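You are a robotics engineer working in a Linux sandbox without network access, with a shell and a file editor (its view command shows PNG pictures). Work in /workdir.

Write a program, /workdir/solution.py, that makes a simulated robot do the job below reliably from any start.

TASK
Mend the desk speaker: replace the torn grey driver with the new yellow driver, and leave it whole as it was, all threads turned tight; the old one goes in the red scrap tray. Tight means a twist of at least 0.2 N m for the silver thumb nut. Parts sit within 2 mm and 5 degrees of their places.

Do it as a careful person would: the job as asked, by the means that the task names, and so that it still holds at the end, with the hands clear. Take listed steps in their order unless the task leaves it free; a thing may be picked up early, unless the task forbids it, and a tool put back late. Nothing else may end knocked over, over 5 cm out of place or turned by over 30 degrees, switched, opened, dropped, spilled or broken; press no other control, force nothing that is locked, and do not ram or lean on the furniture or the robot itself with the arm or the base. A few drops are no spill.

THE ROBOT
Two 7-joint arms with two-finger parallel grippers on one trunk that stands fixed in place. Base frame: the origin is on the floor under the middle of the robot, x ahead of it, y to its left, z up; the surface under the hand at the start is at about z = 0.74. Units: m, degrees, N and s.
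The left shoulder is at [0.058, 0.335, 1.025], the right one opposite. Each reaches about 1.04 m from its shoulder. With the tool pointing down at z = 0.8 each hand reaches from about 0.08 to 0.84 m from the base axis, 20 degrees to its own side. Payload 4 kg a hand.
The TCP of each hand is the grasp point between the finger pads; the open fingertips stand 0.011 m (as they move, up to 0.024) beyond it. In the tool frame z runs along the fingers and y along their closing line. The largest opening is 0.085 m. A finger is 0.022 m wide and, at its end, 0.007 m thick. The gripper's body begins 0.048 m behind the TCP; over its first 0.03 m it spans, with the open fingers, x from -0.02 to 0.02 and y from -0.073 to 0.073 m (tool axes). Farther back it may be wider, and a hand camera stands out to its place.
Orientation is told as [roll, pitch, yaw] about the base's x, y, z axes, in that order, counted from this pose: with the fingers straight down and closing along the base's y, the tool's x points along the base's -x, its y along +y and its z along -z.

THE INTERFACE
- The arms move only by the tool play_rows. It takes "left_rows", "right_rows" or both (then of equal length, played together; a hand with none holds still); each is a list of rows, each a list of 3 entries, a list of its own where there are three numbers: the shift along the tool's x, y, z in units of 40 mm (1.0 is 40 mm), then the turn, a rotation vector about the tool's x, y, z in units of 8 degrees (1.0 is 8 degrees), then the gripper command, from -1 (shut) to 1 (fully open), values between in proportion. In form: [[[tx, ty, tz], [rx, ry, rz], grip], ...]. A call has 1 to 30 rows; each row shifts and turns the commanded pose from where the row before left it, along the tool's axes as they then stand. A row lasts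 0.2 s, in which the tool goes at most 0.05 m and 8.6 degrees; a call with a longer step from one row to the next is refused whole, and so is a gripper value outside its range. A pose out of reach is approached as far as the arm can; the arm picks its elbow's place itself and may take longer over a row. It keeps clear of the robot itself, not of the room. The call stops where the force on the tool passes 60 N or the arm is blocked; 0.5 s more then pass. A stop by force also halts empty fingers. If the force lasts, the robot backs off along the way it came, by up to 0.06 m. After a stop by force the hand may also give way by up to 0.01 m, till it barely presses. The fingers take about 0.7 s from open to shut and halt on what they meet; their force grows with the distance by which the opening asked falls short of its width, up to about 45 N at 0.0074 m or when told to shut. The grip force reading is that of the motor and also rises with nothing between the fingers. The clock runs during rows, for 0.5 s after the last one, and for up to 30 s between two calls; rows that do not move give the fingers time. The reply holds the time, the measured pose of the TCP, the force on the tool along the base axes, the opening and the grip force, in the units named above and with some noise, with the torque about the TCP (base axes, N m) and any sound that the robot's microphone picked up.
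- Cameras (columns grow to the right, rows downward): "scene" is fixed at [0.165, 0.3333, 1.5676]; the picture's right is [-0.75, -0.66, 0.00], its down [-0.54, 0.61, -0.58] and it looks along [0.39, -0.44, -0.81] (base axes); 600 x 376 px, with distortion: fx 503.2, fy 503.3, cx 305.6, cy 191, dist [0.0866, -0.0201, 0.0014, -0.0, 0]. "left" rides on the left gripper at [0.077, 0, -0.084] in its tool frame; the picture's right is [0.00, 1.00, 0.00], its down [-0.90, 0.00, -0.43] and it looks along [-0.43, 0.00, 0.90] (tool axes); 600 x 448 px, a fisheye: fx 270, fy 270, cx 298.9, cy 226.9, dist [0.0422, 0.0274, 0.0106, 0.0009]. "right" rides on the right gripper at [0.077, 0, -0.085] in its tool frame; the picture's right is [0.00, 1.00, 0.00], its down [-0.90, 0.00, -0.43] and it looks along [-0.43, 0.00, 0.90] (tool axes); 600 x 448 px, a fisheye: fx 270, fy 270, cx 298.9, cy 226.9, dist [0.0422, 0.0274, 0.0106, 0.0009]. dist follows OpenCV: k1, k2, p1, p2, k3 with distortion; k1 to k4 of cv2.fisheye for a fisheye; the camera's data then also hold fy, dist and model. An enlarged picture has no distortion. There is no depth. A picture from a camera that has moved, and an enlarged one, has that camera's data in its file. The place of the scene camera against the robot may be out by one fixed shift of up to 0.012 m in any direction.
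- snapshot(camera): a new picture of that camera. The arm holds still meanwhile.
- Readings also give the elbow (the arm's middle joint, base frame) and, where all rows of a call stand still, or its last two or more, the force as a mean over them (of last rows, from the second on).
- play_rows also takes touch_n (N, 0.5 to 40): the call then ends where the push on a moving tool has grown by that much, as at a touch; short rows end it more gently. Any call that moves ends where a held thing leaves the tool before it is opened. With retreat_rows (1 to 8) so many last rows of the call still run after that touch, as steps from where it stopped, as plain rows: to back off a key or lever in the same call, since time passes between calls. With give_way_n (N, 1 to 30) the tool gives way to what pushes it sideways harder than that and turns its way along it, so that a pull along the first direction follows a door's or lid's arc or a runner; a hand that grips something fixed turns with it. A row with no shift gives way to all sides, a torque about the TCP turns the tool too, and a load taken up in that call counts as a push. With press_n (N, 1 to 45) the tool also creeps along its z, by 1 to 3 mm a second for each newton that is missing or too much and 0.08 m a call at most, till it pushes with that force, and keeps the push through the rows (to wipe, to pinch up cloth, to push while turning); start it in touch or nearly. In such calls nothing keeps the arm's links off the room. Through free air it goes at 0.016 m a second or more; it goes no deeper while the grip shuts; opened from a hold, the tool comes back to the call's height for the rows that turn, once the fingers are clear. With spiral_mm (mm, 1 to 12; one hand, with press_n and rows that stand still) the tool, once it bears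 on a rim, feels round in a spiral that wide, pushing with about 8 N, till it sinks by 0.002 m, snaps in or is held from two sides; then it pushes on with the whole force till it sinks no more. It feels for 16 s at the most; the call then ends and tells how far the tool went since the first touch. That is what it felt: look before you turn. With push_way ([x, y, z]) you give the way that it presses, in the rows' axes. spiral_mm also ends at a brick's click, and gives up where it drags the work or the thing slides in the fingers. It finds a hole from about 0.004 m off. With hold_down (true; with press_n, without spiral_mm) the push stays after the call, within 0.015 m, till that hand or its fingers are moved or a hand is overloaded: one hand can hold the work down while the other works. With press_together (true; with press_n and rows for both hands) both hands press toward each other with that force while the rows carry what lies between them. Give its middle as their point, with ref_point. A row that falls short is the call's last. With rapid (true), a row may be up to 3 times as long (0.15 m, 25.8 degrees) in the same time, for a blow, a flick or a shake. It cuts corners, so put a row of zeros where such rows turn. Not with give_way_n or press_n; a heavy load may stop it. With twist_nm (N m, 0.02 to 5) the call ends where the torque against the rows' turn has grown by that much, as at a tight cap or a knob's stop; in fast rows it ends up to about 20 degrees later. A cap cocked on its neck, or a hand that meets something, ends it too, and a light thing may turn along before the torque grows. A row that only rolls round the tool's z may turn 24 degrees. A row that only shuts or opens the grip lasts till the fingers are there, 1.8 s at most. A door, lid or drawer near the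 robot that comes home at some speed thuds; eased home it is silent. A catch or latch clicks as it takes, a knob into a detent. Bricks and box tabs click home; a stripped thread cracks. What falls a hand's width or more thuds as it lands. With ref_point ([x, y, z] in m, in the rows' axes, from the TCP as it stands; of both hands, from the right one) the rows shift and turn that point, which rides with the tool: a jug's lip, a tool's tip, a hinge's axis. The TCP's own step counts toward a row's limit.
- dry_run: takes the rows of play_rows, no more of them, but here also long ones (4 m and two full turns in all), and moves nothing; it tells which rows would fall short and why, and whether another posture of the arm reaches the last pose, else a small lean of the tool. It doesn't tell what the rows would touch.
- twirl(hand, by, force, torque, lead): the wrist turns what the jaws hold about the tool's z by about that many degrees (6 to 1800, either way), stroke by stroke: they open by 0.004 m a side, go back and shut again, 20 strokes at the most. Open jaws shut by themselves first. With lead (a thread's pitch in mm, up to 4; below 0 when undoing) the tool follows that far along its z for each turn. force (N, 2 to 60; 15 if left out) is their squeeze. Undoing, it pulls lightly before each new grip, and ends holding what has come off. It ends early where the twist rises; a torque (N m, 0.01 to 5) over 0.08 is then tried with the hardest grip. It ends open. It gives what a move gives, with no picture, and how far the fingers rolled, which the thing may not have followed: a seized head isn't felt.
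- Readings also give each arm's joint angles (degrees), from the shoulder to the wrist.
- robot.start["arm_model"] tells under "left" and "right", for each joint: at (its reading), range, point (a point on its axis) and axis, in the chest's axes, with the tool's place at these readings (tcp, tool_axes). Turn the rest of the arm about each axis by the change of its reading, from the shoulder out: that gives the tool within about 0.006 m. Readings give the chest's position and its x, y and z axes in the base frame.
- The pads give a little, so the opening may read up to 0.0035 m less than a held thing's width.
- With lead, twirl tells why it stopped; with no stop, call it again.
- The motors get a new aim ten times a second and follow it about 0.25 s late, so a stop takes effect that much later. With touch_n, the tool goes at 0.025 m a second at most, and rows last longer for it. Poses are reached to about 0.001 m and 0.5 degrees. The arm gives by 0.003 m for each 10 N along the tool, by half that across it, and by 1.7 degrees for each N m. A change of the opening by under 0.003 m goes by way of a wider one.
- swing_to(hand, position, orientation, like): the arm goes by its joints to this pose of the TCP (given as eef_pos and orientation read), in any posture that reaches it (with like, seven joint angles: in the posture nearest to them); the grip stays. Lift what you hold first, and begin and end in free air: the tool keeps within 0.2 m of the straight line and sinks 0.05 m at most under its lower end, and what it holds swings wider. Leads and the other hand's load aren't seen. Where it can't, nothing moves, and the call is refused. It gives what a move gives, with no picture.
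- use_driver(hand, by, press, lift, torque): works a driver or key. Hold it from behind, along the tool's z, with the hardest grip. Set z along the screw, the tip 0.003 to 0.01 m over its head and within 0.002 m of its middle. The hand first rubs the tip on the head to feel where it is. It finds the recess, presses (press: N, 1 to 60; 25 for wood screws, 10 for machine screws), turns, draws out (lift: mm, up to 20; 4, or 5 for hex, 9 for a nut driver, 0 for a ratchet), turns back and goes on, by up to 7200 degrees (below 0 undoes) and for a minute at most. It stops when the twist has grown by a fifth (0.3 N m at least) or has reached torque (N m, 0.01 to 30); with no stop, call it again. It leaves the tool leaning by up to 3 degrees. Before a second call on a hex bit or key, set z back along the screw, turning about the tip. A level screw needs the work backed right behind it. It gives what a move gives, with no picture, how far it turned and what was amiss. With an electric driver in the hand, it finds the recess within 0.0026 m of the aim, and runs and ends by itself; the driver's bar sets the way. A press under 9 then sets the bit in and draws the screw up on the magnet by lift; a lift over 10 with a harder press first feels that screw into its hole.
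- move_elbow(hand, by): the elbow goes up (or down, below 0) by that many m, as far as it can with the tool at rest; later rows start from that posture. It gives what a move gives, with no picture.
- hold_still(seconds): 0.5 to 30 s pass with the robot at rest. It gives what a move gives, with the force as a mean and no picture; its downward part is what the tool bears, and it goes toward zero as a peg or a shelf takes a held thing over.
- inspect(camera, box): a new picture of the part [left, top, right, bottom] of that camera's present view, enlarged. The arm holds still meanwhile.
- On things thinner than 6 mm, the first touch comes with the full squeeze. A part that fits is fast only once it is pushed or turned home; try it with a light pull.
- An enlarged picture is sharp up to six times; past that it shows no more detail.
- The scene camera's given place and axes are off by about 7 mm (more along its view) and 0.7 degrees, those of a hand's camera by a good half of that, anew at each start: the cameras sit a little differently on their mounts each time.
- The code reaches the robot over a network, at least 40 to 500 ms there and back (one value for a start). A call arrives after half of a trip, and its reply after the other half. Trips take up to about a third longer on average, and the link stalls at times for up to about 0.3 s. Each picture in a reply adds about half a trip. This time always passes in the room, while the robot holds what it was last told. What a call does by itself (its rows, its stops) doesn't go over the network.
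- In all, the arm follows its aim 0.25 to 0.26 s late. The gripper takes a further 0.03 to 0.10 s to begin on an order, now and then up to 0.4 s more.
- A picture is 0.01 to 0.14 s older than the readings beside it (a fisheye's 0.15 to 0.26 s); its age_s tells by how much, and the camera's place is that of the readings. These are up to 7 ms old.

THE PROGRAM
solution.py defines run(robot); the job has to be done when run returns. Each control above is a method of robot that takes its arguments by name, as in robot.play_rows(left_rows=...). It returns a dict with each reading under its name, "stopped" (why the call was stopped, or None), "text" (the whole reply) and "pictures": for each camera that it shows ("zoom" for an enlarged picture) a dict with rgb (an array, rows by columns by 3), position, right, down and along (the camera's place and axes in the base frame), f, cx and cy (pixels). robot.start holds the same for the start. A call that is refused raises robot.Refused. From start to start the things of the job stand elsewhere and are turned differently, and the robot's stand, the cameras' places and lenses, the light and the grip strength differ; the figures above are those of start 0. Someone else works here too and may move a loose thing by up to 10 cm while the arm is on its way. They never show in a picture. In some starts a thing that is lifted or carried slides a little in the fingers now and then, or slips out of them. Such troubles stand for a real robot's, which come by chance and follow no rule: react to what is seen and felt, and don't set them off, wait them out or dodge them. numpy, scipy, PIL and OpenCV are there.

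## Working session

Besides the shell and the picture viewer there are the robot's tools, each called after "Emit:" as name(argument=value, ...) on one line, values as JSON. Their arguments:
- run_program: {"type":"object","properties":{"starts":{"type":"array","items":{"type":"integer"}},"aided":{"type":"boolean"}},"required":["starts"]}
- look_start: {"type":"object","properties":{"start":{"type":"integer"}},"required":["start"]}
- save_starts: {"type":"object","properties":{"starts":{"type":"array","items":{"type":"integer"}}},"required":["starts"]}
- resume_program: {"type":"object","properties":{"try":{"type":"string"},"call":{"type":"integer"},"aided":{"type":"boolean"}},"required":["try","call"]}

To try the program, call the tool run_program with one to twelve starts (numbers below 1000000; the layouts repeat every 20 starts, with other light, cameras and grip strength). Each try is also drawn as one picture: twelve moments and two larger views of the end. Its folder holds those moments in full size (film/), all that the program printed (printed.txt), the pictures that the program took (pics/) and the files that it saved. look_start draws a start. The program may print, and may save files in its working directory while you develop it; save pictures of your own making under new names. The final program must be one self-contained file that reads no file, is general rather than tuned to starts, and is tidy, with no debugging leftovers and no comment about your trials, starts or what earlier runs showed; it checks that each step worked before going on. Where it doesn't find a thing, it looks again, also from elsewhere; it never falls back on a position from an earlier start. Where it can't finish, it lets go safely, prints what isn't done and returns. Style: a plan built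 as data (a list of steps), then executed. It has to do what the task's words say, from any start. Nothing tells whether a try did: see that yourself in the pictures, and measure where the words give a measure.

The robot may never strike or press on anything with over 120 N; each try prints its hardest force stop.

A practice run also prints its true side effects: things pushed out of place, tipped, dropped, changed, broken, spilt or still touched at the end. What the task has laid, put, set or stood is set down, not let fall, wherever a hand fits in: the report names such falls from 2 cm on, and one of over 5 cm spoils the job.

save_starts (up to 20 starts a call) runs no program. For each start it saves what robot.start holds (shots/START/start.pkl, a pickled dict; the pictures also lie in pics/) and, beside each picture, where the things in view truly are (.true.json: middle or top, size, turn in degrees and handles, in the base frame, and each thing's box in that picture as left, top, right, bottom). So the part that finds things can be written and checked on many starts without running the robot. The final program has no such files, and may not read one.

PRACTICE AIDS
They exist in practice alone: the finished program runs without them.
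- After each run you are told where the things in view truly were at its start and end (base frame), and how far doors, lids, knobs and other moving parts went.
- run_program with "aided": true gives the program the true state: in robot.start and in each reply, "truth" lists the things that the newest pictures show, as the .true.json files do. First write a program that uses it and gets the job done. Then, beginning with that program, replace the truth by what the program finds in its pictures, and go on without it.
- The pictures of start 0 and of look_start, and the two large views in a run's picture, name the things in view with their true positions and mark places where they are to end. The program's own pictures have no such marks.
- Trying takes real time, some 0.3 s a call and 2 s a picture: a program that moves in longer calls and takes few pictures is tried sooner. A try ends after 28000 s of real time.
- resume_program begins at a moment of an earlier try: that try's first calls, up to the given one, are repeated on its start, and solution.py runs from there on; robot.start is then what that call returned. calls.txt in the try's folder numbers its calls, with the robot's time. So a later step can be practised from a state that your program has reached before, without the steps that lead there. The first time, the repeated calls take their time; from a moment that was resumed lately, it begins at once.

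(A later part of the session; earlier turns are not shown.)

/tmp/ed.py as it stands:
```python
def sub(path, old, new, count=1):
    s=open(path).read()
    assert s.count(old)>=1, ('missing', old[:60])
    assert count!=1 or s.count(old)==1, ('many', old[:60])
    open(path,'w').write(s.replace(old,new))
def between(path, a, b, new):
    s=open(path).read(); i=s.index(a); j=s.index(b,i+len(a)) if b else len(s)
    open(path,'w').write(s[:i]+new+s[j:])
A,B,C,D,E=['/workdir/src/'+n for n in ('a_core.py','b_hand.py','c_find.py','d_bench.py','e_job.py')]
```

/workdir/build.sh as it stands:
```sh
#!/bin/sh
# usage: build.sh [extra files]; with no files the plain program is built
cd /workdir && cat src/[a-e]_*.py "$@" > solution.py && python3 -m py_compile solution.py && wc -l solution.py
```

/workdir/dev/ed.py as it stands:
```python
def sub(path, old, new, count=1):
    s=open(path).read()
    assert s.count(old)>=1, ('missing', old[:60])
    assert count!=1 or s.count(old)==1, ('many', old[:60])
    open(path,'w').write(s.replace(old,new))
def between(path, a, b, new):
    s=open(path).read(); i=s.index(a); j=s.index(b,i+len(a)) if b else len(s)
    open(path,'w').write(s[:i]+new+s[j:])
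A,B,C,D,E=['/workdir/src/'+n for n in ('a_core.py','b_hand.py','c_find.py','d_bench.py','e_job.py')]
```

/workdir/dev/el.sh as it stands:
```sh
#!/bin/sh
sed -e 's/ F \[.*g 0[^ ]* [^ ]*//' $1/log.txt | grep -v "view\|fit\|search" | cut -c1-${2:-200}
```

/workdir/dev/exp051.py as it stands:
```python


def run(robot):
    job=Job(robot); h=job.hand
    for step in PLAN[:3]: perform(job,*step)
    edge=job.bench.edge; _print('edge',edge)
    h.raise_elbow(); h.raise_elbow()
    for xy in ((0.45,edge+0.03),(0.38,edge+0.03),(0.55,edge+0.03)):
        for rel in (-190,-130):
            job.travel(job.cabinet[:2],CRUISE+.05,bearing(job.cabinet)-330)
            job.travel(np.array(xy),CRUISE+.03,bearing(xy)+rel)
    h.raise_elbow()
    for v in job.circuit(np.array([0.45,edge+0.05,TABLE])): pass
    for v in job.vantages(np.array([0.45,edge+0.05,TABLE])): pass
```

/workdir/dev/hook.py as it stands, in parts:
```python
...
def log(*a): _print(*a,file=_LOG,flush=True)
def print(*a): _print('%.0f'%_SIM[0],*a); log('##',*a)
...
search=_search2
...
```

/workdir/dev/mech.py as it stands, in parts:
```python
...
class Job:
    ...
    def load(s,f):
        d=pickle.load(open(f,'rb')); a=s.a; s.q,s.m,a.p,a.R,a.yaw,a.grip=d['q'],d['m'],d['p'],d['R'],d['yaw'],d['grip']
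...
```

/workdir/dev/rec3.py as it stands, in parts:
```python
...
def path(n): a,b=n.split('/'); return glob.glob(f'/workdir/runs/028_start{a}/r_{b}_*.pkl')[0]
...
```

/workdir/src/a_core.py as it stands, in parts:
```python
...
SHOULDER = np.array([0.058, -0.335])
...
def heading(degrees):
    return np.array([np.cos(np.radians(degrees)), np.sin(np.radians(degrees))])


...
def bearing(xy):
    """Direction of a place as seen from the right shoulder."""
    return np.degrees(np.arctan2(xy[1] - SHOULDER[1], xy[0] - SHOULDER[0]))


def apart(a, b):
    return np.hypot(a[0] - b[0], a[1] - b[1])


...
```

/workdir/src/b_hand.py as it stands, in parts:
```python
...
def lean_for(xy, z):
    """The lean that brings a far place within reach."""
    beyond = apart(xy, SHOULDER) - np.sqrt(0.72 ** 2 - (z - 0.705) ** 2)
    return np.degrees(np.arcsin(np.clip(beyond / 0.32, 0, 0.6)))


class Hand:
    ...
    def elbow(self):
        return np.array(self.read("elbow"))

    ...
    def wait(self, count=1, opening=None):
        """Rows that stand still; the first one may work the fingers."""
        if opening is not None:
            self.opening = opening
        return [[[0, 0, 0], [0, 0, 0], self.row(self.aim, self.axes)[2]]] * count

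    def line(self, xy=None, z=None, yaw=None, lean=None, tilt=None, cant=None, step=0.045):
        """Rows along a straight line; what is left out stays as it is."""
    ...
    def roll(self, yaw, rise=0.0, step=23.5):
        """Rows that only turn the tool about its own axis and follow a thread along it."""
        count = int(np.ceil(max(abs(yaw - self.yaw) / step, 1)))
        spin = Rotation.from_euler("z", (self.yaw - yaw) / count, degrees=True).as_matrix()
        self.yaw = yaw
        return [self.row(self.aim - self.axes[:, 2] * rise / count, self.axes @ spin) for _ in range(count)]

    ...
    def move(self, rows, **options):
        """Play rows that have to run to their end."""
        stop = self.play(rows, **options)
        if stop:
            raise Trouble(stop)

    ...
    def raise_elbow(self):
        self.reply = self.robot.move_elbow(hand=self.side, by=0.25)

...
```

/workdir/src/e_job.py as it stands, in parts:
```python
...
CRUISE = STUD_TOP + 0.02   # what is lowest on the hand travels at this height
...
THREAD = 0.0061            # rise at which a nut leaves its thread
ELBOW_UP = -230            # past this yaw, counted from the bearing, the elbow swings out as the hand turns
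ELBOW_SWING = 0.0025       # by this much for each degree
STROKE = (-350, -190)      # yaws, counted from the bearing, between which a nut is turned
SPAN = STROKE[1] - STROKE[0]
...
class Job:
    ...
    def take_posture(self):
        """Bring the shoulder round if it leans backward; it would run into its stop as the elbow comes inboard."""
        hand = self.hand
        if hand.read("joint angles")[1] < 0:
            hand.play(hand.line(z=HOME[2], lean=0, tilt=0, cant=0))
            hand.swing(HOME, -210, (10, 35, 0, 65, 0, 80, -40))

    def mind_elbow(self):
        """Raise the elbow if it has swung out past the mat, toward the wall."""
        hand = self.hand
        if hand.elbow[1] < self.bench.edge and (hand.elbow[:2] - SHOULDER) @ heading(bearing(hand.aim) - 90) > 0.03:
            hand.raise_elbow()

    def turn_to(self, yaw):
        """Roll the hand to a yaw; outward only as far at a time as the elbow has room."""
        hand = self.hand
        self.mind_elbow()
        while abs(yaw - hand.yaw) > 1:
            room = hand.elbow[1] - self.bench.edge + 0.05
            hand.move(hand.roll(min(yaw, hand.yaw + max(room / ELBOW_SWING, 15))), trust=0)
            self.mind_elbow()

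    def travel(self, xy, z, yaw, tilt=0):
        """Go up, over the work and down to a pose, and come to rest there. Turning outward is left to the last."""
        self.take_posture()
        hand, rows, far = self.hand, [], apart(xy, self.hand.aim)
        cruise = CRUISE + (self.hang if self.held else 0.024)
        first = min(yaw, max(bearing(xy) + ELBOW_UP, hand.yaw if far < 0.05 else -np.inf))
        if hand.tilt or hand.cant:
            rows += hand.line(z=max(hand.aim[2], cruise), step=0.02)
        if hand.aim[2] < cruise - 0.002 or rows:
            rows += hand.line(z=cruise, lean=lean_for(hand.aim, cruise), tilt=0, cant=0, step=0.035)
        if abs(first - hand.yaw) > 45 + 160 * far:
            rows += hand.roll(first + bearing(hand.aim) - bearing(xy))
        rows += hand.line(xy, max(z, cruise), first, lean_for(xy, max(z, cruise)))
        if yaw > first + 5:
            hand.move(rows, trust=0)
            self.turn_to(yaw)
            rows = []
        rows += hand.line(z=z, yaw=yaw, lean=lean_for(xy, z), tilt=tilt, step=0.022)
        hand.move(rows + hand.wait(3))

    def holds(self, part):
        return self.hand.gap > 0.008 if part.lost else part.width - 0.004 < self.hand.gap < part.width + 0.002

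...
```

```bash
cd /workdir/dev && ./el.sh ../runs/054_start261 230 | sed -e 's/ e \[.*\] J/ J/' | sed -n '/== remove inner washer/,$p' | grep -v "lower_over\|lift\|set_down" | cut -c1-140
```

```text
== remove inner washer sim 295 real 380
170 travel      296.9 [ 0.4195 -0.1669  0.8939] y-205 J [4, 25, -28, 109, 15, 50, -64] el [0.24, -0.33, 1.41]  
171 turn_to     298.3 [ 0.4189 -0.1695  0.8958] y-136 J [-22, 48, -78, 108, 51, 69, -30] el [0.34, -0.46, 1.31]  
172 ELBOW       300.8 [ 0.4184 -0.1691  0.8949] y-136 J [6, 24, -24, 109, 13, 49, 7] el [0.23, -0.32, 1.41]  []
173 turn_to     301.6 [ 0.4183 -0.1689  0.8951] y-135 J [6, 24, -24, 109, 13, 49, 8] el [0.23, -0.32, 1.41]  
174 travel      302.9 [ 0.4184 -0.1689  0.895 ] y-135 J [6, 24, -24, 109, 13, 49, 8] el [0.23, -0.32, 1.41]  
181 travel      313.0 [ 0.5016 -0.2293  0.7763] y-230 J [35, 44, 34, 106, -36, 41, -30] el [0.31, -0.17, 1.32]  
183 let_go      316.2 [ 0.5    -0.2303  0.7853] y-230 J [36, 43, 35, 106, -36, 42, -30] el [0.3, -0.17, 1.33]  
== remove outer washer sim 316 real 398
184 travel      318.4 [ 0.4875 -0.1019  0.8951] y-201 J [50, 35, 34, 93, -22, 59, -30] el [0.22, -0.15, 1.37]  
185 turn_to     319.7 [ 0.4865 -0.1023  0.8966] y-135 J [17, 33, -18, 92, 11, 57, 8] el [0.28, -0.27, 1.38]  
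186 travel      321.1 [ 0.4864 -0.1025  0.8963] y-135 J [17, 33, -17, 92, 11, 57, 7] el [0.28, -0.27, 1.38]  
193 travel      328.6 [ 0.2717 -0.0204  0.8971] y-174 J [48, 21, -10, 112, 5, 48, -55] el [0.17, -0.22, 1.42]  
194 turn_to     329.4 [ 0.2714 -0.02    0.8964] y-160 J [40, 22, -20, 112, 10, 48, -46] el [0.18, -0.23, 1.42]  
195 travel      331.8 [ 0.2713 -0.0212  0.7766] y-160 J [46, 36, -13, 120, 18, 26, -53] el [0.23, -0.16, 1.37]  
197 let_go      334.9 [ 0.2705 -0.0203  0.786 ] y-160 J [46, 34, -14, 119, 17, 28, -52] el [0.23, -0.16, 1.37]  
== remove grille sim 335 real 413
198 travel      337.7 [ 0.4497 -0.1359  0.8973] y-203 J [23, 27, -5, 102, 3, 52, -52] el [0.24, -0.26, 1.4]  
199 turn_to     339.2 [ 0.451  -0.1354  0.8962] y-135 J [-10, 40, -58, 100, 38, 62, -16] el [0.32, -0.38, 1.35]  
200 travel      340.6 [ 0.4508 -0.1352  0.8962] y-135 J [-9, 40, -57, 100, 38, 62, -16] el [0.32, -0.38, 1.35]  
207 travel      349.3 [0.3492 0.1012 0.8927] y-174 J [33, 43, -42, 84, 31, 65, -74] el [0.3, -0.18, 1.33]  
208 turn_to     351.1 [0.3472 0.0999 0.8928] y-140 J [23, 55, -68, 84, 51, 76, -54] el [0.38, -0.21, 1.27]  
209 travel      354.2 [0.3511 0.1011 0.7734] y-140 J [25, 64, -61, 89, 60, 64, -60] el [0.4, -0.18, 1.21]  
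211 let_go      357.2 [0.35  0.101 0.782] y-140 J [25, 63, -61, 89, 59, 65, -59] el [0.4, -0.18, 1.22]  
== remove clamp plate sim 357 real 434
212 travel      360.3 [ 0.4496 -0.1389  0.8933] y-203 J [-11, 41, -60, 101, 40, 62, -87] el [0.33, -0.39, 1.34]  
213 turn_to     361.4 [ 0.4509 -0.1386  0.8945] y-160 J [-17, 61, -89, 100, 62, 84, -61] el [0.41, -0.45, 1.23]  
214 turn_to     362.3 [ 0.4502 -0.138   0.8955] y-139 J [-17, 65, -93, 100, 65, 88, -43] el [0.42, -0.45, 1.21]  
215 ELBOW       366.2 [ 0.45   -0.1382  0.8956] y-139 J [27, 27, 1, 102, -1, 51, 15] el [0.23, -0.25, 1.4]  []
216 turn_to     366.9 [ 0.4499 -0.1379  0.8957] y-135 J [26, 27, 0, 102, 0, 51, 19] el [0.23, -0.25, 1.4]  
217 travel      368.3 [ 0.4498 -0.1379  0.8957] y-135 J [26, 27, 0, 102, 0, 51, 19] el [0.23, -0.25, 1.4]  
224 travel      377.4 [ 0.3724 -0.0111  0.8873] y-184 J [54, 29, 12, 101, -8, 51, -42] el [0.18, -0.17, 1.39]  
225 turn_to     378.1 [ 0.3723 -0.0108  0.8885] y-170 J [46, 29, 1, 100, 0, 51, -35] el [0.2, -0.19, 1.39]  
226 travel      380.5 [ 0.3723 -0.0115  0.7679] y-170 J [46, 41, 0, 106, 0, 33, -35] el [0.26, -0.13, 1.34]  
228 let_go      383.4 [ 0.3699 -0.0109  0.7811] y-170 J [46, 39, 0, 106, -1, 34, -35] el [0.25, -0.14, 1.35]  
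== scrap old driver sim 383 real 453
229 travel      385.9 [ 0.4523 -0.1395  0.8969] y-203 J [32, 27, 10, 102, -6, 52, -43] el [0.22, -0.23, 1.4]  
230 turn_to     387.3 [ 0.4521 -0.1374  0.8976] y-135 J [-2, 34, -42, 100, 26, 56, -5] el [0.29, -0.35, 1.38]  
231 travel      388.7 [ 0.4518 -0.1371  0.8973] y-135 J [-2, 34, -42, 100, 26, 56, -5] el [0.29, -0.34, 1.38]  
237 travel      399.1 [0.5135 0.0997 0.9217] y-186 J [34, 52, -25, 53, 20, 79, -60] el [0.34, -0.15, 1.29]  
238 turn_to     400.2 [0.5137 0.0984 0.9235] y-146 J [25, 58, -53, 53, 43, 85, -31] el [0.38, -0.19, 1.25]  
239 travel      401.5 [0.5135 0.0986 0.9233] y-146 J [25, 58, -53, 53, 43, 85, -31] el [0.38, -0.19, 1.25]  
241 put_in_tra  403.6 [0.5076 0.1035 0.8094] y-146 J [25, 64, -50, 62, 47, 72, -36] el [0.41, -0.18, 1.21]  
243 let_go      407.1 [0.5099 0.1049 0.8162] y-146 J [25, 64, -50, 60, 46, 73, -35] el [0.41, -0.18, 1.22]  
244 travel      409.2 [0.5106 0.1046 0.8962] y-146 J [26, 60, -52, 54, 43, 83, -32] el [0.39, -0.18, 1.24]  
== install new driver sim 409 real 476
246 travel      412.2 [ 0.4471 -0.3301  0.8963] y-230 J [-31, 28, -42, 110, 23, 52, -72] el [0.22, -0.44, 1.4]  
247 turn_to     413.2 [ 0.4489 -0.3316  0.8957] y-204 J [-35, 31, -49, 109, 29, 54, -52] el [0.23, -0.46, 1.39]  
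248 ELBOW       415.4 [ 0.4492 -0.3314  0.8961] y-204 J [-7, 22, -9, 110, 4, 48, -28] el [0.22, -0.36, 1.42]  []
249 turn_to     416.1 [ 0.4494 -0.3318  0.8953] y-190 J [-15, 23, -19, 110, 10, 49, -19] el [0.22, -0.38, 1.41]  
250 travel      418.1 [ 0.4495 -0.33    0.8236] y-190 J [-12, 31, -16, 114, 14, 36, -23] el [0.27, -0.38, 1.39]  
255 travel      424.3 [ 0.4489 -0.1363  0.9256] y-203 J [13, 26, -19, 99, 10, 57, -59] el [0.24, -0.3, 1.41]  
256 turn_to     425.9 [ 0.4519 -0.1373  0.9248] y-135 J [-15, 44, -71, 98, 44, 71, -21] el [0.34, -0.42, 1.33]  
257 travel      427.2 [ 0.4506 -0.1374  0.9138] y-135 J [-15, 45, -70, 99, 45, 70, -22] el [0.34, -0.41, 1.33]  
259 insert      429.3 [ 0.4504 -0.1351  0.866 ] y-135 J [-13, 48, -66, 102, 50, 64, -26] el [0.36, -0.41, 1.31]  
260 insert      432.1 [ 0.452  -0.1365  0.8315] y-135 J [-11, 51, -62, 104, 53, 60, -28] el [0.37, -0.4, 1.29] STOP  the force on the tool c
261 let_go      433.7 [ 0.4515 -0.1366  0.8524] y-135 J [-12, 49, -64, 103, 50, 62, -26] el [0.36, -0.4, 1.3]  
262 travel      435.7 [ 0.4511 -0.136   0.8955] y-135 J [-13, 46, -68, 100, 46, 68, -24] el [0.34, -0.41, 1.32]  
```

```bash
cd /workdir && sed -n '248,306p' runs/053_start261/calls.txt | tr '\n' ';'; echo; cat runs/053_start261/pics/291_right.json; echo; cat runs/053_start261/pics/284_right.json; echo; grep -n "" runs/054_start261/calls.txt | sed -n '236,252p' | tr '\n' ';'
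```

```text
248 418.8 s play_rows;249 419.7 s play_rows;250 421.0 s play_rows;251 421.1 s snapshot;252 423.6 s play_rows;253 426.4 s move_elbow;254 427.5 s play_rows;255 429.4 s move_elbow;256 431.3 s play_rows;257 431.4 s inspect;258 432.4 s play_rows;259 433.6 s play_rows;260 435.2 s play_rows;261 438.4 s play_rows;262 440.6 s play_rows;263 441.9 s play_rows;264 442.0 s inspect;265 444.0 s play_rows;266 446.8 s play_rows;267 448.1 s play_rows;268 450.1 s play_rows;269 450.1 s inspect;270 452.2 s play_rows;271 453.1 s play_rows;272 455.3 s play_rows;273 455.4 s inspect;274 456.5 s play_rows;275 457.7 s play_rows;276 459.4 s play_rows;277 461.9 s play_rows;278 463.1 s play_rows;279 463.9 s play_rows;280 465.2 s play_rows;281 465.3 s inspect;282 466.5 s play_rows;283 469.2 s play_rows;284 470.6 s play_rows;285 472.5 s play_rows;286 472.6 s inspect;287 474.4 s play_rows;288 475.5 s play_rows;289 477.7 s play_rows;290 477.8 s inspect;291 478.8 s play_rows;292 479.9 s play_rows;293 481.4 s play_rows;294 484.4 s play_rows;295 485.4 s play_rows;296 486.4 s play_rows;297 487.3 s play_rows;298 490.4 s move_elbow;299 491.8 s play_rows;300 491.8 s inspect;301 493.0 s play_rows;302 495.8 s play_rows;303 497.6 s play_rows;304 499.4 s play_rows;305 499.4 s inspect;306 503.2 s play_rows;
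{"position": [0.5424, -0.1283, 1.1256], "right": [0.3186, -0.9478, -0.0011], "down": [-0.8559, -0.2882, 0.4296], "along": [-0.4074, -0.136, -0.903], "f": 270.0, "cx": 298.9, "cy": 226.9, "fy": 270.0, "dist": [0.0422, 0.0274, 0.0106, 0.0009], "model": "fisheye", "age_s": 0.195}
{"position": [0.5727, 0.1464, 0.9817], "right": [0.5506, -0.8348, -0.0006], "down": [-0.7526, -0.4966, 0.4323], "along": [-0.3612, -0.2376, -0.9017], "f": 270.0, "cx": 298.9, "cy": 226.9, "fy": 270.0, "dist": [0.0422, 0.0274, 0.0106, 0.0009], "model": "fisheye", "age_s": 0.188}
236:236 396.7 s play_rows;237:237 399.1 s play_rows;238:238 400.2 s play_rows;239:239 401.5 s play_rows;240:240 401.6 s snapshot;241:241 403.6 s play_rows;242:242 405.7 s play_rows;243:243 407.1 s play_rows;244:244 409.2 s play_rows;245:245 409.3 s snapshot;246:246 412.2 s play_rows;247:247 413.2 s play_rows;248:248 415.4 s move_elbow;249:249 416.1 s play_rows;250:250 418.1 s play_rows;251:251 418.1 s inspect;252:252 419.2 s play_rows;
```

```bash
cd /workdir && python3 - <<'EOF'
import glob,json,numpy as np
calls=[l.split() for l in open('runs/053_start261/calls.txt') if l.split()[0].isdigit()]
P=[f for f in sorted(glob.glob('runs/053_start261/pics/*.json')) if not f.split('/')[-1].startswith('000')]
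C=[c for c in calls if c[3] in('snapshot','inspect')]
print(len(P),len(C)); k=0; last=0
for c in calls:
    n=int(c[0]); s=''
    if c[3] in('snapshot','inspect'):
        d=json.load(open(P[k])); r=np.array(d['right']); s='%s %s yaw %.0f'%(P[k].split('/')[-1],np.round(d['position'],3),np.degrees(np.arctan2(r[1],r[0]))-90); k+=1
    if 165<n<262: print(n,c[1],'%.1f'%(float(c[1])-last),c[3],s)
    last=float(c[1])
EOF
```

```text
45 45
166 292.6 1.5 play_rows 
167 294.9 2.3 play_rows 
168 296.9 2.0 play_rows 
169 298.2 1.3 play_rows 
170 300.7 2.5 play_rows 
171 302.1 1.4 play_rows 
172 304.8 2.7 move_elbow 
173 306.2 1.4 play_rows 
174 306.2 0.0 inspect 208_zoom.json [ 0.473 -0.115  0.98 ] yaw -135
175 307.3 1.1 play_rows 
176 308.4 1.1 play_rows 
177 309.6 1.2 play_rows 
178 311.7 2.1 play_rows 
179 311.8 0.1 snapshot 214_right.json [ 0.473 -0.117  0.965] yaw -135
180 316.2 4.4 play_rows 
181 318.2 2.0 play_rows 
182 319.5 1.3 play_rows 
183 321.7 2.2 play_rows 
184 323.2 1.5 play_rows 
185 324.6 1.4 play_rows 
186 324.7 0.1 inspect 222_zoom.json [ 0.543 -0.048  0.982] yaw -135
187 325.7 1.0 play_rows 
188 326.8 1.1 play_rows 
189 327.8 1.0 play_rows 
190 330.0 2.2 play_rows 
191 330.0 0.0 snapshot 227_right.json [ 0.54  -0.048  0.965] yaw -135
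192 332.2 2.2 play_rows 
193 333.1 0.9 play_rows 
194 335.4 2.3 play_rows 
195 337.3 1.9 play_rows 
196 338.6 1.3 play_rows 
197 341.9 3.3 play_rows 
198 343.5 1.6 play_rows 
199 345.6 2.1 play_rows 
200 345.6 0.0 inspect 237_zoom.json [ 0.508 -0.081  0.983] yaw -135
201 346.7 1.1 play_rows 
202 347.8 1.1 play_rows 
203 349.3 1.5 play_rows 
204 351.9 2.6 play_rows 
205 351.9 0.0 snapshot 242_right.json [ 0.506 -0.082  0.962] yaw -135
206 354.8 2.9 play_rows 
207 356.5 1.7 play_rows 
208 358.9 2.4 play_rows 
209 360.6 1.7 play_rows 
210 362.0 1.4 play_rows 
211 364.9 2.9 play_rows 
212 366.2 1.3 play_rows 
213 367.0 0.8 play_rows 
214 368.3 1.3 play_rows 
215 368.4 0.1 inspect 253_zoom.json [ 0.508 -0.082  0.981] yaw -135
216 369.6 1.2 play_rows 
217 370.6 1.0 play_rows 
218 372.2 1.6 play_rows 
219 375.0 2.8 play_rows 
220 375.1 0.1 snapshot 258_right.json [ 0.506 -0.082  0.96 ] yaw -135
221 377.3 2.2 play_rows 
222 378.3 1.0 play_rows 
223 380.6 2.3 play_rows 
224 382.3 1.7 play_rows 
225 383.6 1.3 play_rows 
226 386.2 2.6 play_rows 
227 387.2 1.0 play_rows 
228 388.1 0.9 play_rows 
229 388.9 0.8 play_rows 
230 390.2 1.3 play_rows 
231 390.3 0.1 inspect 270_zoom.json [ 0.505 -0.081  0.982] yaw -135
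232 391.5 1.2 play_rows 
233 392.7 1.2 play_rows 
234 394.3 1.6 play_rows 
235 398.5 4.2 play_rows 
236 400.8 2.3 play_rows 
237 402.1 1.3 play_rows 
238 403.5 1.4 play_rows 
239 403.5 0.0 snapshot 279_right.json [0.577 0.14  1.008] yaw -147
240 405.5 2.0 play_rows 
241 407.6 2.1 play_rows 
242 409.1 1.5 play_rows 
243 411.3 2.2 play_rows 
244 411.4 0.1 snapshot 284_right.json [0.573 0.146 0.982] yaw -147
245 415.3 3.9 play_rows 
246 416.3 1.0 play_rows 
247 417.8 1.5 play_rows 
248 418.8 1.0 play_rows 
249 419.7 0.9 play_rows 
250 421.0 1.3 play_rows 
251 421.1 0.1 snapshot 291_right.json [ 0.542 -0.128  1.126] yaw -161
252 423.6 2.5 play_rows 
253 426.4 2.8 move_elbow 
254 427.5 1.1 play_rows 
255 429.4 1.9 move_elbow 
256 431.3 1.9 play_rows 
257 431.4 0.1 inspect 298_zoom.json [ 0.527 -0.346  0.911] yaw -190
258 432.4 1.0 play_rows 
259 433.6 1.2 play_rows 
260 435.2 1.6 play_rows 
261 438.4 3.2 play_rows 
```

```bash
cd /workdir/dev && python3 - <<'EOF'
from t_elbow import *
G=collections.defaultdict(list)
for d in sorted(glob.glob('/workdir/runs/05[0124]*')):
    if not os.path.exists(d+'/log.txt'): continue
    R=[r for r in rows(d) if ' J [' in r[5]]
    J=lambda l:np.array(re.search(r' J \[([^\]]*)\]',l).group(1).split(','),float)
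    for (n,w,p,rel,ey,l),(n2,w2,p2,rel2,ey2,l2) in zip(R,R[1:]):
        dr=rel2-rel
        if w2=='travel' and dr>25 and rel<-150:
            fast=dr+bearing(p2)-bearing(p)>45+160*apart(p,p2)
            G['travel out '+('quick' if fast else 'slow')].append(-(J(l2)[2]-J(l)[2])/dr)
        if w2=='turn_to' and dr>5:
            per=dr/np.ceil(dr/23.5); G['roll %2d/row'%(per//3*3)].append(-(J(l2)[2]-J(l)[2])/dr)
for k in sorted(G): print(k,len(G[k]),np.percentile(G[k],[5,50,95]).round(2))
EOF
cat > p055.py <<'EOF'
from ed import *
sub(E,'''ELBOW_UP = -230            # past this yaw, counted from the bearing, the elbow swings out as the hand turns
ELBOW_SWING = 0.0025       # by this much for each degree
''','''ELBOW_SWING = 0.0025       # how far the elbow swings along for each degree of a quick roll; a slow one barely moves it
''')
between(E,'''    def mind_elbow(self):''','''    def turn_to(''','''    def mind_elbow(self, ahead=0.0):
        """Raise the elbow if it is swung out past the mat, or would be after going some way toward the wall."""
        hand = self.hand
        outboard = (hand.elbow[:2] - SHOULDER) @ heading(bearing(hand.aim) - 90)
        if outboard > 0.03 and hand.elbow[1] - ahead < self.bench.edge:
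            hand.raise_elbow()

''')
between(E,'''    def travel(self, xy, z, yaw, tilt=0):''','''    def holds(''','''    def travel(self, xy, z, yaw, tilt=0):
        """Go up, over the work and down to a pose, and come to rest there. Only inward turns are quick."""
        self.take_posture()
        hand, rows = self.hand, []
        self.mind_elbow(max(hand.aim[1] - xy[1], 0) + max(yaw - hand.yaw, 0) * ELBOW_SWING / 3)
        cruise = CRUISE + (self.hang if self.held else 0.024)
        if hand.tilt or hand.cant:
            rows += hand.line(z=max(hand.aim[2], cruise), step=0.02)
        if hand.aim[2] < cruise - 0.002 or rows:
            rows += hand.line(z=cruise, lean=lean_for(hand.aim, cruise), tilt=0, cant=0, step=0.035)
        if hand.yaw - yaw > 45 + 160 * apart(xy, hand.aim):
            rows += hand.roll(yaw + bearing(hand.aim) - bearing(xy))
        rows += hand.line(xy, max(z, cruise), yaw, lean_for(xy, max(z, cruise)))
        if z < cruise:
            rows += hand.line(z=z, lean=lean_for(xy, z), tilt=tilt, step=0.022)
        hand.move(rows + hand.wait(3))

''')
EOF
python3 p055.py && cd .. && ./build.sh dev/hook.py dev/exp051.py
```

```text
roll  3/row 4 [0.17 0.27 0.34]
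roll  6/row 7 [0.13 0.22 0.31]
roll  9/row 9 [0.18 0.21 0.55]
roll 12/row 53 [0.2  0.27 0.8 ]
roll 15/row 38 [0.39 0.77 0.86]
roll 18/row 73 [0.42 0.74 0.8 ]
roll 21/row 139 [0.71 0.74 0.8 ]
travel out quick 32 [0.34 0.65 0.9 ]
travel out slow 84 [-0.18  0.27  0.59]
1861 solution.py
```

Emit:
run_program(starts=[7,17], aided=true)

```text
start 7: the program ran to its end; ended at 148 s after 59 calls; force stops 0; side effects: none; picture: runs/055_start7/film.png
truly, at the start (base frame, m): wooden speaker cabinet middle [0.409, -0.09, 0.796], turned -100.0 degrees; new yellow driver middle [0.48, -0.182, 0.758], turned -77.0 degrees; black clamp plate middle [0.413, -0.066, 0.82], turned -100.0 degrees; silver grille middle [0.413, -0.066, 0.826], turned -100.0 degrees; red rubber washer middle [0.422, -0.02, 0.835], turned -100.0 degrees; red rubber washer middle [0.405, -0.113, 0.835], turned -100.0 degrees; silver thumb nut middle [0.422, -0.02, 0.847], turned -100.0 degrees; silver thumb nut middle [0.405, -0.113, 0.847], turned -100.0 degrees; torn grey driver middle [0.413, -0.066, 0.8], turned -100.0 degrees; scrap top [0.431, 0.127, 0.744], turned 103.0 degrees; red scrap tray middle [0.431, 0.127, 0.755], turned 103.0 degrees; desk speaker leaflet middle [0.686, -0.084, 0.873], turned -101.0 degrees
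truly, at the end (base frame, m): wooden speaker cabinet middle [0.409, -0.09, 0.796], turned -100.0 degrees; new yellow driver middle [0.48, -0.182, 0.758], turned -77.0 degrees; black clamp plate middle [0.413, -0.066, 0.82], turned -100.0 degrees; silver grille middle [0.413, -0.066, 0.826], turned -100.0 degrees; red rubber washer middle [0.422, -0.02, 0.835], turned -100.0 degrees; red rubber washer middle [0.405, -0.113, 0.835], turned -100.0 degrees; silver thumb nut middle [0.422, -0.02, 0.847], turned -100.0 degrees; silver thumb nut middle [0.405, -0.113, 0.847], turned -100.0 degrees; torn grey driver middle [0.413, -0.066, 0.8], turned -100.0 degrees; scrap top [0.431, 0.127, 0.744], turned 103.0 degrees; red silicone pad middle [0.375, 0.455, 0.744], turned 0.0 degrees; desk speaker leaflet middle [0.686, -0.084, 0.873], turned -101.0 degrees; black thumb nut middle [0.332, 0.589, 0.747], turned -90.0 degrees; yellow buffer middle [0.392, 0.6, 0.746], turned -90.0 degrees; press plate middle [0.545, 0.465, 0.757], turned -90.0 degrees; black thumb nut middle [0.332, 0.651, 0.747], turned -90.0 degrees
edge -0.3099999999999995

start 17: the program ran to its end; ended at 155 s after 60 calls; force stops 0; side effects: none; picture: runs/055_start17/film.png
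truly, at the start (base frame, m): wooden speaker cabinet middle [0.493, -0.196, 0.796], turned -128.0 degrees; new yellow driver middle [0.52, -0.348, 0.758], turned -110.0 degrees; black clamp plate middle [0.508, -0.177, 0.82], turned -128.0 degrees; silver grille middle [0.508, -0.177, 0.826], turned -128.0 degrees; red rubber washer middle [0.537, -0.141, 0.835], turned -128.0 degrees; red rubber washer middle [0.478, -0.214, 0.835], turned -128.0 degrees; silver thumb nut middle [0.537, -0.141, 0.847], turned -128.0 degrees; silver thumb nut middle [0.478, -0.214, 0.847], turned -128.0 degrees; torn grey driver middle [0.508, -0.177, 0.8], turned -128.0 degrees; scrap top [0.517, 0.079, 0.744], turned -58.0 degrees; desk speaker leaflet middle [0.732, 0.004, 0.873], turned -90.0 degrees; red scrap tray middle [0.517, 0.079, 0.755], turned -58.0 degrees; press plate middle [0.545, 0.365, 0.757], turned -90.0 degrees
truly, at the end (base frame, m): wooden speaker cabinet middle [0.493, -0.196, 0.796], turned -128.0 degrees; new yellow driver middle [0.52, -0.348, 0.758], turned -110.0 degrees; black clamp plate middle [0.508, -0.177, 0.82], turned -128.0 degrees; silver grille middle [0.508, -0.177, 0.826], turned -128.0 degrees; red rubber washer middle [0.537, -0.141, 0.835], turned -128.0 degrees; red rubber washer middle [0.478, -0.214, 0.835], turned -128.0 degrees; silver thumb nut middle [0.537, -0.141, 0.847], turned -128.0 degrees; silver thumb nut middle [0.478, -0.214, 0.847], turned -128.0 degrees; torn grey driver middle [0.508, -0.177, 0.8], turned -128.0 degrees; scrap top [0.517, 0.079, 0.744], turned -58.0 degrees; black thumb nut middle [0.332, 0.489, 0.747], turned -90.0 degrees; red silicone pad middle [0.375, 0.355, 0.744], turned 0.0 degrees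; yellow buffer middle [0.392, 0.5, 0.746], turned -90.0 degrees; black thumb nut middle [0.332, 0.551, 0.747], turned -90.0 degrees; yellow buffer middle [0.392, 0.555, 0.746], turned -90.0 degrees; press plate middle [0.545, 0.365, 0.757], turned -90.0 degrees
edge -0.4049999999999996
```

```bash
cd /workdir/dev && for s in 7 17; do ./el.sh ../runs/055_start$s 230 | sed -e 's/ e \[.*\] J/ J/' | cut -c1-130; done; python3 t_elbow.py 055 | tail -2
```

```text
== stow left hand sim 0 real 0
  1 stow_left_    4.5 [0.3295 0.4195 1.0814] y0 J [-97, 25, -107, 102, 24, 86, 167] el [0.02, 0.5, 1.41]  
== survey sim 4 real 2
  2 ELBOW         6.6 [ 0.4061 -0.2155  1.1089] y0 J [-21, 11, -48, 86, 8, 86, 153] el [0.13, -0.36, 1.44]  []
  3 travel       11.5 [ 0.4699 -0.0827  1.0397] y-154 J [41, 24, 16, 78, -6, 79, 1] el [0.19, -0.22, 1.41]  
== calibrate sim 12 real 7
  5 travel       14.1 [ 0.4123 -0.0929  1.0098] y-151 J [44, 18, 14, 92, -5, 71, 0] el [0.16, -0.24, 1.42]  
  7 travel       16.6 [ 0.422  -0.0235  0.899 ] y-120 J [43, 31, 5, 94, -3, 55, 23] el [0.22, -0.19, 1.39]  
  9 travel       20.0 [ 0.4122 -0.0931  0.9608] y-216 J [82, 39, 80, 99, -40, 76, -29] el [0.11, -0.07, 1.35]  
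 11 travel       23.7 [ 0.4064 -0.1149  0.8978] y-318 J [81, 62, 99, 108, -60, 89, -108] el [0.13, 0.04, 1.22]  
 13 ELBOW        27.4 [ 0.4066 -0.1149  0.8979] y-318 J [55, 25, 33, 108, -17, 52, -152] el [0.17, -0.18, 1.4]  []
 14 ELBOW        28.9 [ 0.4066 -0.1149  0.898 ] y-318 J [46, 24, 19, 107, -10, 50, -160] el [0.18, -0.21, 1.41]  []
 15 travel       30.9 [ 0.4078 -0.0902  0.9217] y-295 J [43, 23, 12, 102, -6, 55, -144] el [0.19, -0.22, 1.41]  
 16 travel       35.2 [ 0.4499 -0.2811  0.9026] y-182 J [0, 22, -10, 109, 5, 50, -14] el [0.22, -0.34, 1.41]  
 17 travel       39.4 [ 0.4078 -0.0903  0.9243] y-295 J [75, 33, 62, 103, -32, 64, -117] el [0.13, -0.1, 1.37]  
 18 travel       45.2 [ 0.4509 -0.2799  0.9021] y-122 J [21, 22, 18, 110, -9, 50, 60] el [0.21, -0.28, 1.41]  
 19 travel       50.5 [ 0.4106 -0.0884  0.922 ] y-295 J [78, 38, 70, 103, -38, 68, -112] el [0.12, -0.08, 1.35]  
 20 travel       54.9 [ 0.3796 -0.2798  0.9033] y-180 J [43, 16, 42, 122, -15, 47, 8] el [0.15, -0.25, 1.43]  
 21 travel       59.2 [ 0.4093 -0.0881  0.9229] y-295 J [81, 43, 79, 103, -44, 73, -105] el [0.12, -0.04, 1.33]  
 22 travel       65.0 [ 0.3806 -0.2811  0.9023] y-120 J [39, 16, 38, 122, -13, 47, 66] el [0.15, -0.26, 1.43]  
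 23 travel       70.2 [ 0.4073 -0.0884  0.9235] y-295 J [83, 48, 86, 103, -49, 78, -101] el [0.11, -0.02, 1.3]  
 24 travel       74.4 [ 0.5511 -0.281   0.9027] y-184 J [35, 40, 50, 90, -32, 66, 19] el [0.29, -0.18, 1.35]  
 25 travel       79.2 [ 0.4072 -0.0922  0.9225] y-295 J [83, 49, 88, 104, -50, 79, -99] el [0.11, -0.01, 1.3]  
 26 travel       84.9 [ 0.5502 -0.2786  0.9018] y-124 J [29, 36, 38, 91, -24, 62, 71] el [0.28, -0.21, 1.36]  
 27 ELBOW        86.8 [ 0.5503 -0.2785  0.9021] y-124 J [15, 33, 14, 90, -8, 58, 58] el [0.28, -0.28, 1.38]  []
 28 travel       92.3 [ 0.348  -0.2551  0.9579] y-330 J [83, 37, 106, 121, -38, 74, -112] el [0.11, -0.07, 1.35]  
 30 travel       94.7 [ 0.4099 -0.3102  0.9578] y-311 J [63, 32, 89, 113, -35, 70, -92] el [0.18, -0.13, 1.38]  
 32 travel       97.7 [ 0.5057 -0.3109  1.0124] y-267 J [44, 31, 68, 89, -29, 80, -61] el [0.23, -0.18, 1.38]  
 34 travel      100.9 [ 0.556  -0.3099  1.0405] y-222 J [32, 32, 54, 74, -26, 85, -23] el [0.26, -0.22, 1.38]  
 36 travel      104.0 [ 0.5609 -0.2384  1.0412] y-169 J [32, 31, 40, 71, -19, 85, 16] el [0.25, -0.22, 1.38]  
 38 travel      106.5 [ 0.502  -0.158   1.0109] y-138 J [42, 26, 33, 83, -14, 76, 33] el [0.2, -0.21, 1.4]  
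 40 travel      109.2 [ 0.3715 -0.1378  0.9595] y-128 J [56, 14, 30, 109, -8, 59, 30] el [0.12, -0.24, 1.43]  
 42 travel      114.0 [ 0.3403 -0.0934  0.9618] y-304 J [96, 49, 103, 110, -48, 86, -108] el [0.04, -0.01, 1.3]  
 44 travel      119.2 [ 0.4709 -0.2597  1.0406] y-175 J [52, 22, 62, 91, -20, 79, 17] el [0.17, -0.21, 1.41]  
 46 travel      123.4 [ 0.5006 -0.3101  1.0399] y-327 J [50, 47, 99, 86, -47, 99, -103] el [0.27, -0.1, 1.31]  
 48 travel      127.5 [ 0.4706 -0.1089  1.0399] y-231 J [71, 38, 80, 81, -38, 90, -46] el [0.16, -0.08, 1.35]  
 50 travel      131.1 [ 0.3892 -0.2614  1.0382] y-317 J [74, 42, 112, 104, -39, 94, -95] el [0.15, -0.06, 1.33]  
 52 travel      134.6 [ 0.401  -0.3097  1.0418] y-246 J [72, 22, 94, 103, -22, 79, -40] el [0.12, -0.18, 1.42]  
 54 travel      138.6 [ 0.5004 -0.1592  1.0393] y-163 J [54, 29, 55, 80, -24, 83, 17] el [0.19, -0.17, 1.39]  
 56 travel      143.0 [ 0.3895 -0.1798  1.0405] y-295 J [84, 40, 105, 100, -38, 92, -92] el [0.1, -0.06, 1.35]  
 58 travel      147.7 [ 0.5008 -0.3107  1.04  ] y-182 J [41, 26, 60, 86, -23, 81, 18] el [0.21, -0.21, 1.4]  
== stow left hand sim 0 real 0
  1 stow_left_    4.0 [0.3302 0.4222 1.0812] y0 J [-99, 23, -106, 102, 22, 85, 170] el [0.02, 0.48, 1.41]  
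== survey sim 4 real 1
  2 take_postu    5.1 [ 0.4347 -0.3251  1.1015] y0 J [121, -34, 82, 89, 34, 95, 143] el [0.19, -0.52, 1.38]  
  4 travel       17.7 [ 0.4686 -0.1974  1.0393] y-167 J [11, 18, -9, 87, 3, 76, -7] el [0.19, -0.31, 1.43]  
== calibrate sim 18 real 9
  6 travel       20.0 [ 0.493  -0.1952  1.0097] y-167 J [11, 22, -9, 86, 3, 72, -7] el [0.21, -0.3, 1.41]  
  8 travel       22.6 [ 0.5386 -0.1411  0.9003] y-138 J [13, 36, -14, 84, 9, 60, 13] el [0.3, -0.28, 1.36]  
 10 travel       26.1 [ 0.4928 -0.1951  0.9606] y-232 J [54, 32, 58, 94, -29, 70, -42] el [0.2, -0.15, 1.38]  
 12 travel       29.6 [ 0.4787 -0.2132  0.8973] y-334 J [62, 63, 98, 104, -62, 90, -110] el [0.25, -0.0, 1.21]  
 14 ELBOW        33.3 [ 0.4791 -0.2132  0.897 ] y-334 J [36, 28, 29, 103, -17, 54, -153] el [0.23, -0.22, 1.4]  []
 15 ELBOW        34.8 [ 0.479  -0.2131  0.8968] y-334 J [26, 27, 15, 102, -9, 52, -161] el [0.24, -0.25, 1.4]  []
 16 travel       36.8 [ 0.4929 -0.1954  0.9219] y-312 J [24, 27, 10, 96, -6, 58, -144] el [0.23, -0.26, 1.4]  
 17 travel       41.2 [ 0.4493 -0.375   0.9021] y-196 J [-18, 22, -15, 109, 8, 50, -17] el [0.21, -0.38, 1.42]  
 18 travel       45.2 [ 0.4934 -0.1972  0.9236] y-312 J [62, 48, 81, 98, -48, 78, -104] el [0.22, -0.06, 1.3]  
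 19 travel       51.1 [ 0.4494 -0.3735  0.9018] y-136 J [20, 24, 36, 110, -18, 52, 69] el [0.23, -0.28, 1.41]  
 20 travel       56.5 [ 0.4948 -0.1963  0.9205] y-312 J [62, 56, 91, 98, -57, 87, -98] el [0.23, -0.02, 1.25]  
 21 travel       60.8 [ 0.3796 -0.375   0.902 ] y-197 J [45, 25, 71, 123, -30, 53, 27] el [0.2, -0.21, 1.4]  
 22 travel       65.2 [ 0.4899 -0.1962  0.9218] y-312 J [63, 60, 97, 98, -60, 92, -95] el [0.24, -0.01, 1.23]  
 23 travel       70.9 [ 0.3789 -0.3749  0.9035] y-137 J [40, 20, 62, 122, -24, 50, 79] el [0.18, -0.24, 1.42]  
 24 travel       76.2 [ 0.4935 -0.197   0.9213] y-312 J [62, 66, 103, 98, -64, 98, -91] el [0.25, 0.0, 1.19]  
 25 travel       80.5 [ 0.5504 -0.3745  0.9028] y-195 J [34, 52, 77, 91, -52, 79, 33] el [0.34, -0.15, 1.28]  
 26 travel       85.2 [ 0.4921 -0.197   0.9225] y-312 J [62, 66, 104, 98, -64, 99, -91] el [0.26, 0.01, 1.19]  
 27 travel       91.2 [ 0.5494 -0.3738  0.9013] y-135 J [31, 45, 65, 92, -43, 71, 87] el [0.33, -0.18, 1.32]  
 28 ELBOW        93.4 [ 0.5497 -0.3739  0.9013] y-135 J [12, 34, 28, 91, -18, 60, 66] el [0.29, -0.28, 1.37]  []
 29 travel       99.1 [ 0.3572 -0.3277  0.958 ] y-344 J [68, 38, 106, 121, -38, 75, -111] el [0.17, -0.09, 1.35]  
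 31 travel      101.5 [ 0.3835 -0.4045  0.9586] y-327 J [50, 31, 92, 115, -34, 70, -92] el [0.21, -0.17, 1.38]  
 33 travel      104.5 [ 0.4755 -0.4056  0.9962] y-279 J [35, 29, 70, 96, -29, 75, -60] el [0.24, -0.22, 1.39]  
 35 travel      107.5 [ 0.5427 -0.4048  1.0348] y-233 J [23, 32, 54, 77, -25, 84, -23] el [0.27, -0.25, 1.38]  
 37 travel      110.7 [ 0.5626 -0.361   1.0403] y-183 J [20, 30, 42, 73, -20, 84, 17] el [0.27, -0.26, 1.39]  
 39 travel      113.2 [ 0.5248 -0.2688  1.0266] y-152 J [29, 24, 33, 82, -13, 77, 33] el [0.22, -0.25, 1.41]  
 41 travel      115.8 [ 0.4059 -0.218   0.9605] y-141 J [42, 14, 30, 109, -8, 59, 30] el [0.14, -0.27, 1.44]  
 43 travel      120.6 [ 0.3817 -0.1649  0.9609] y-317 J [84, 46, 100, 110, -46, 84, -110] el [0.1, -0.03, 1.31]  
 45 travel      125.8 [ 0.4705 -0.3545  1.0401] y-188 J [39, 21, 60, 92, -18, 78, 15] el [0.19, -0.24, 1.41]  
 47 travel      130.1 [ 0.5002 -0.4053  1.0397] y-339 J [37, 47, 97, 85, -47, 98, -104] el [0.32, -0.15, 1.3]  
 49 travel      134.4 [ 0.4699 -0.2039  1.0404] y-242 J [65, 34, 82, 88, -33, 87, -46] el [0.17, -0.12, 1.37]  
 51 travel      138.0 [ 0.3903 -0.3561  1.042 ] y-333 J [60, 40, 112, 104, -37, 93, -97] el [0.21, -0.1, 1.34]  
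 53 travel      141.6 [ 0.401  -0.4049  1.0381] y-262 J [53, 21, 89, 102, -21, 78, -41] el [0.16, -0.21, 1.42]  
 55 travel      145.7 [ 0.5007 -0.2551  1.0389] y-175 J [46, 26, 56, 85, -21, 81, 16] el [0.2, -0.2, 1.4]  
 57 travel      150.2 [ 0.3886 -0.2737  1.0399] y-310 J [76, 37, 109, 105, -34, 89, -92] el [0.14, -0.08, 1.36]  
 59 travel      154.9 [ 0.4997 -0.4045  1.039 ] y-194 J [27, 26, 57, 85, -22, 81, 17] el [0.23, -0.25, 1.4]  
/055_start17 lim -0.52 edge-lim 0.115 take_postu 0.00(-1) travel 0.14(-190) ELBOW 0.24(-130)
s/055_start7 lim -0.42 edge-lim 0.110 ELBOW 0.06(-18) travel 0.08(-189)
```

```bash
cd /workdir; ls; cat build.sh; wc -l src/*.py; ls runs | tail -15
```

```text
__pycache__
bak
build.sh
dev
pics
runs
shots
solution.py
src
start0
#!/bin/sh
# usage: build.sh [extra files]; with no files the plain program is built
cd /workdir && cat src/[a-e]_*.py "$@" > solution.py && python3 -m py_compile solution.py && wc -l solution.py
  229 src/a_core.py
  122 src/b_hand.py
  263 src/c_find.py
  250 src/d_bench.py
  901 src/e_job.py
 1765 total
052_start245
052_start247
053_start261
053_start262
053_start263
053_start264
053_start265
053_start266
053_start267
053_start268
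053_start269
053_start270
054_start261
055_start17
055_start7
```

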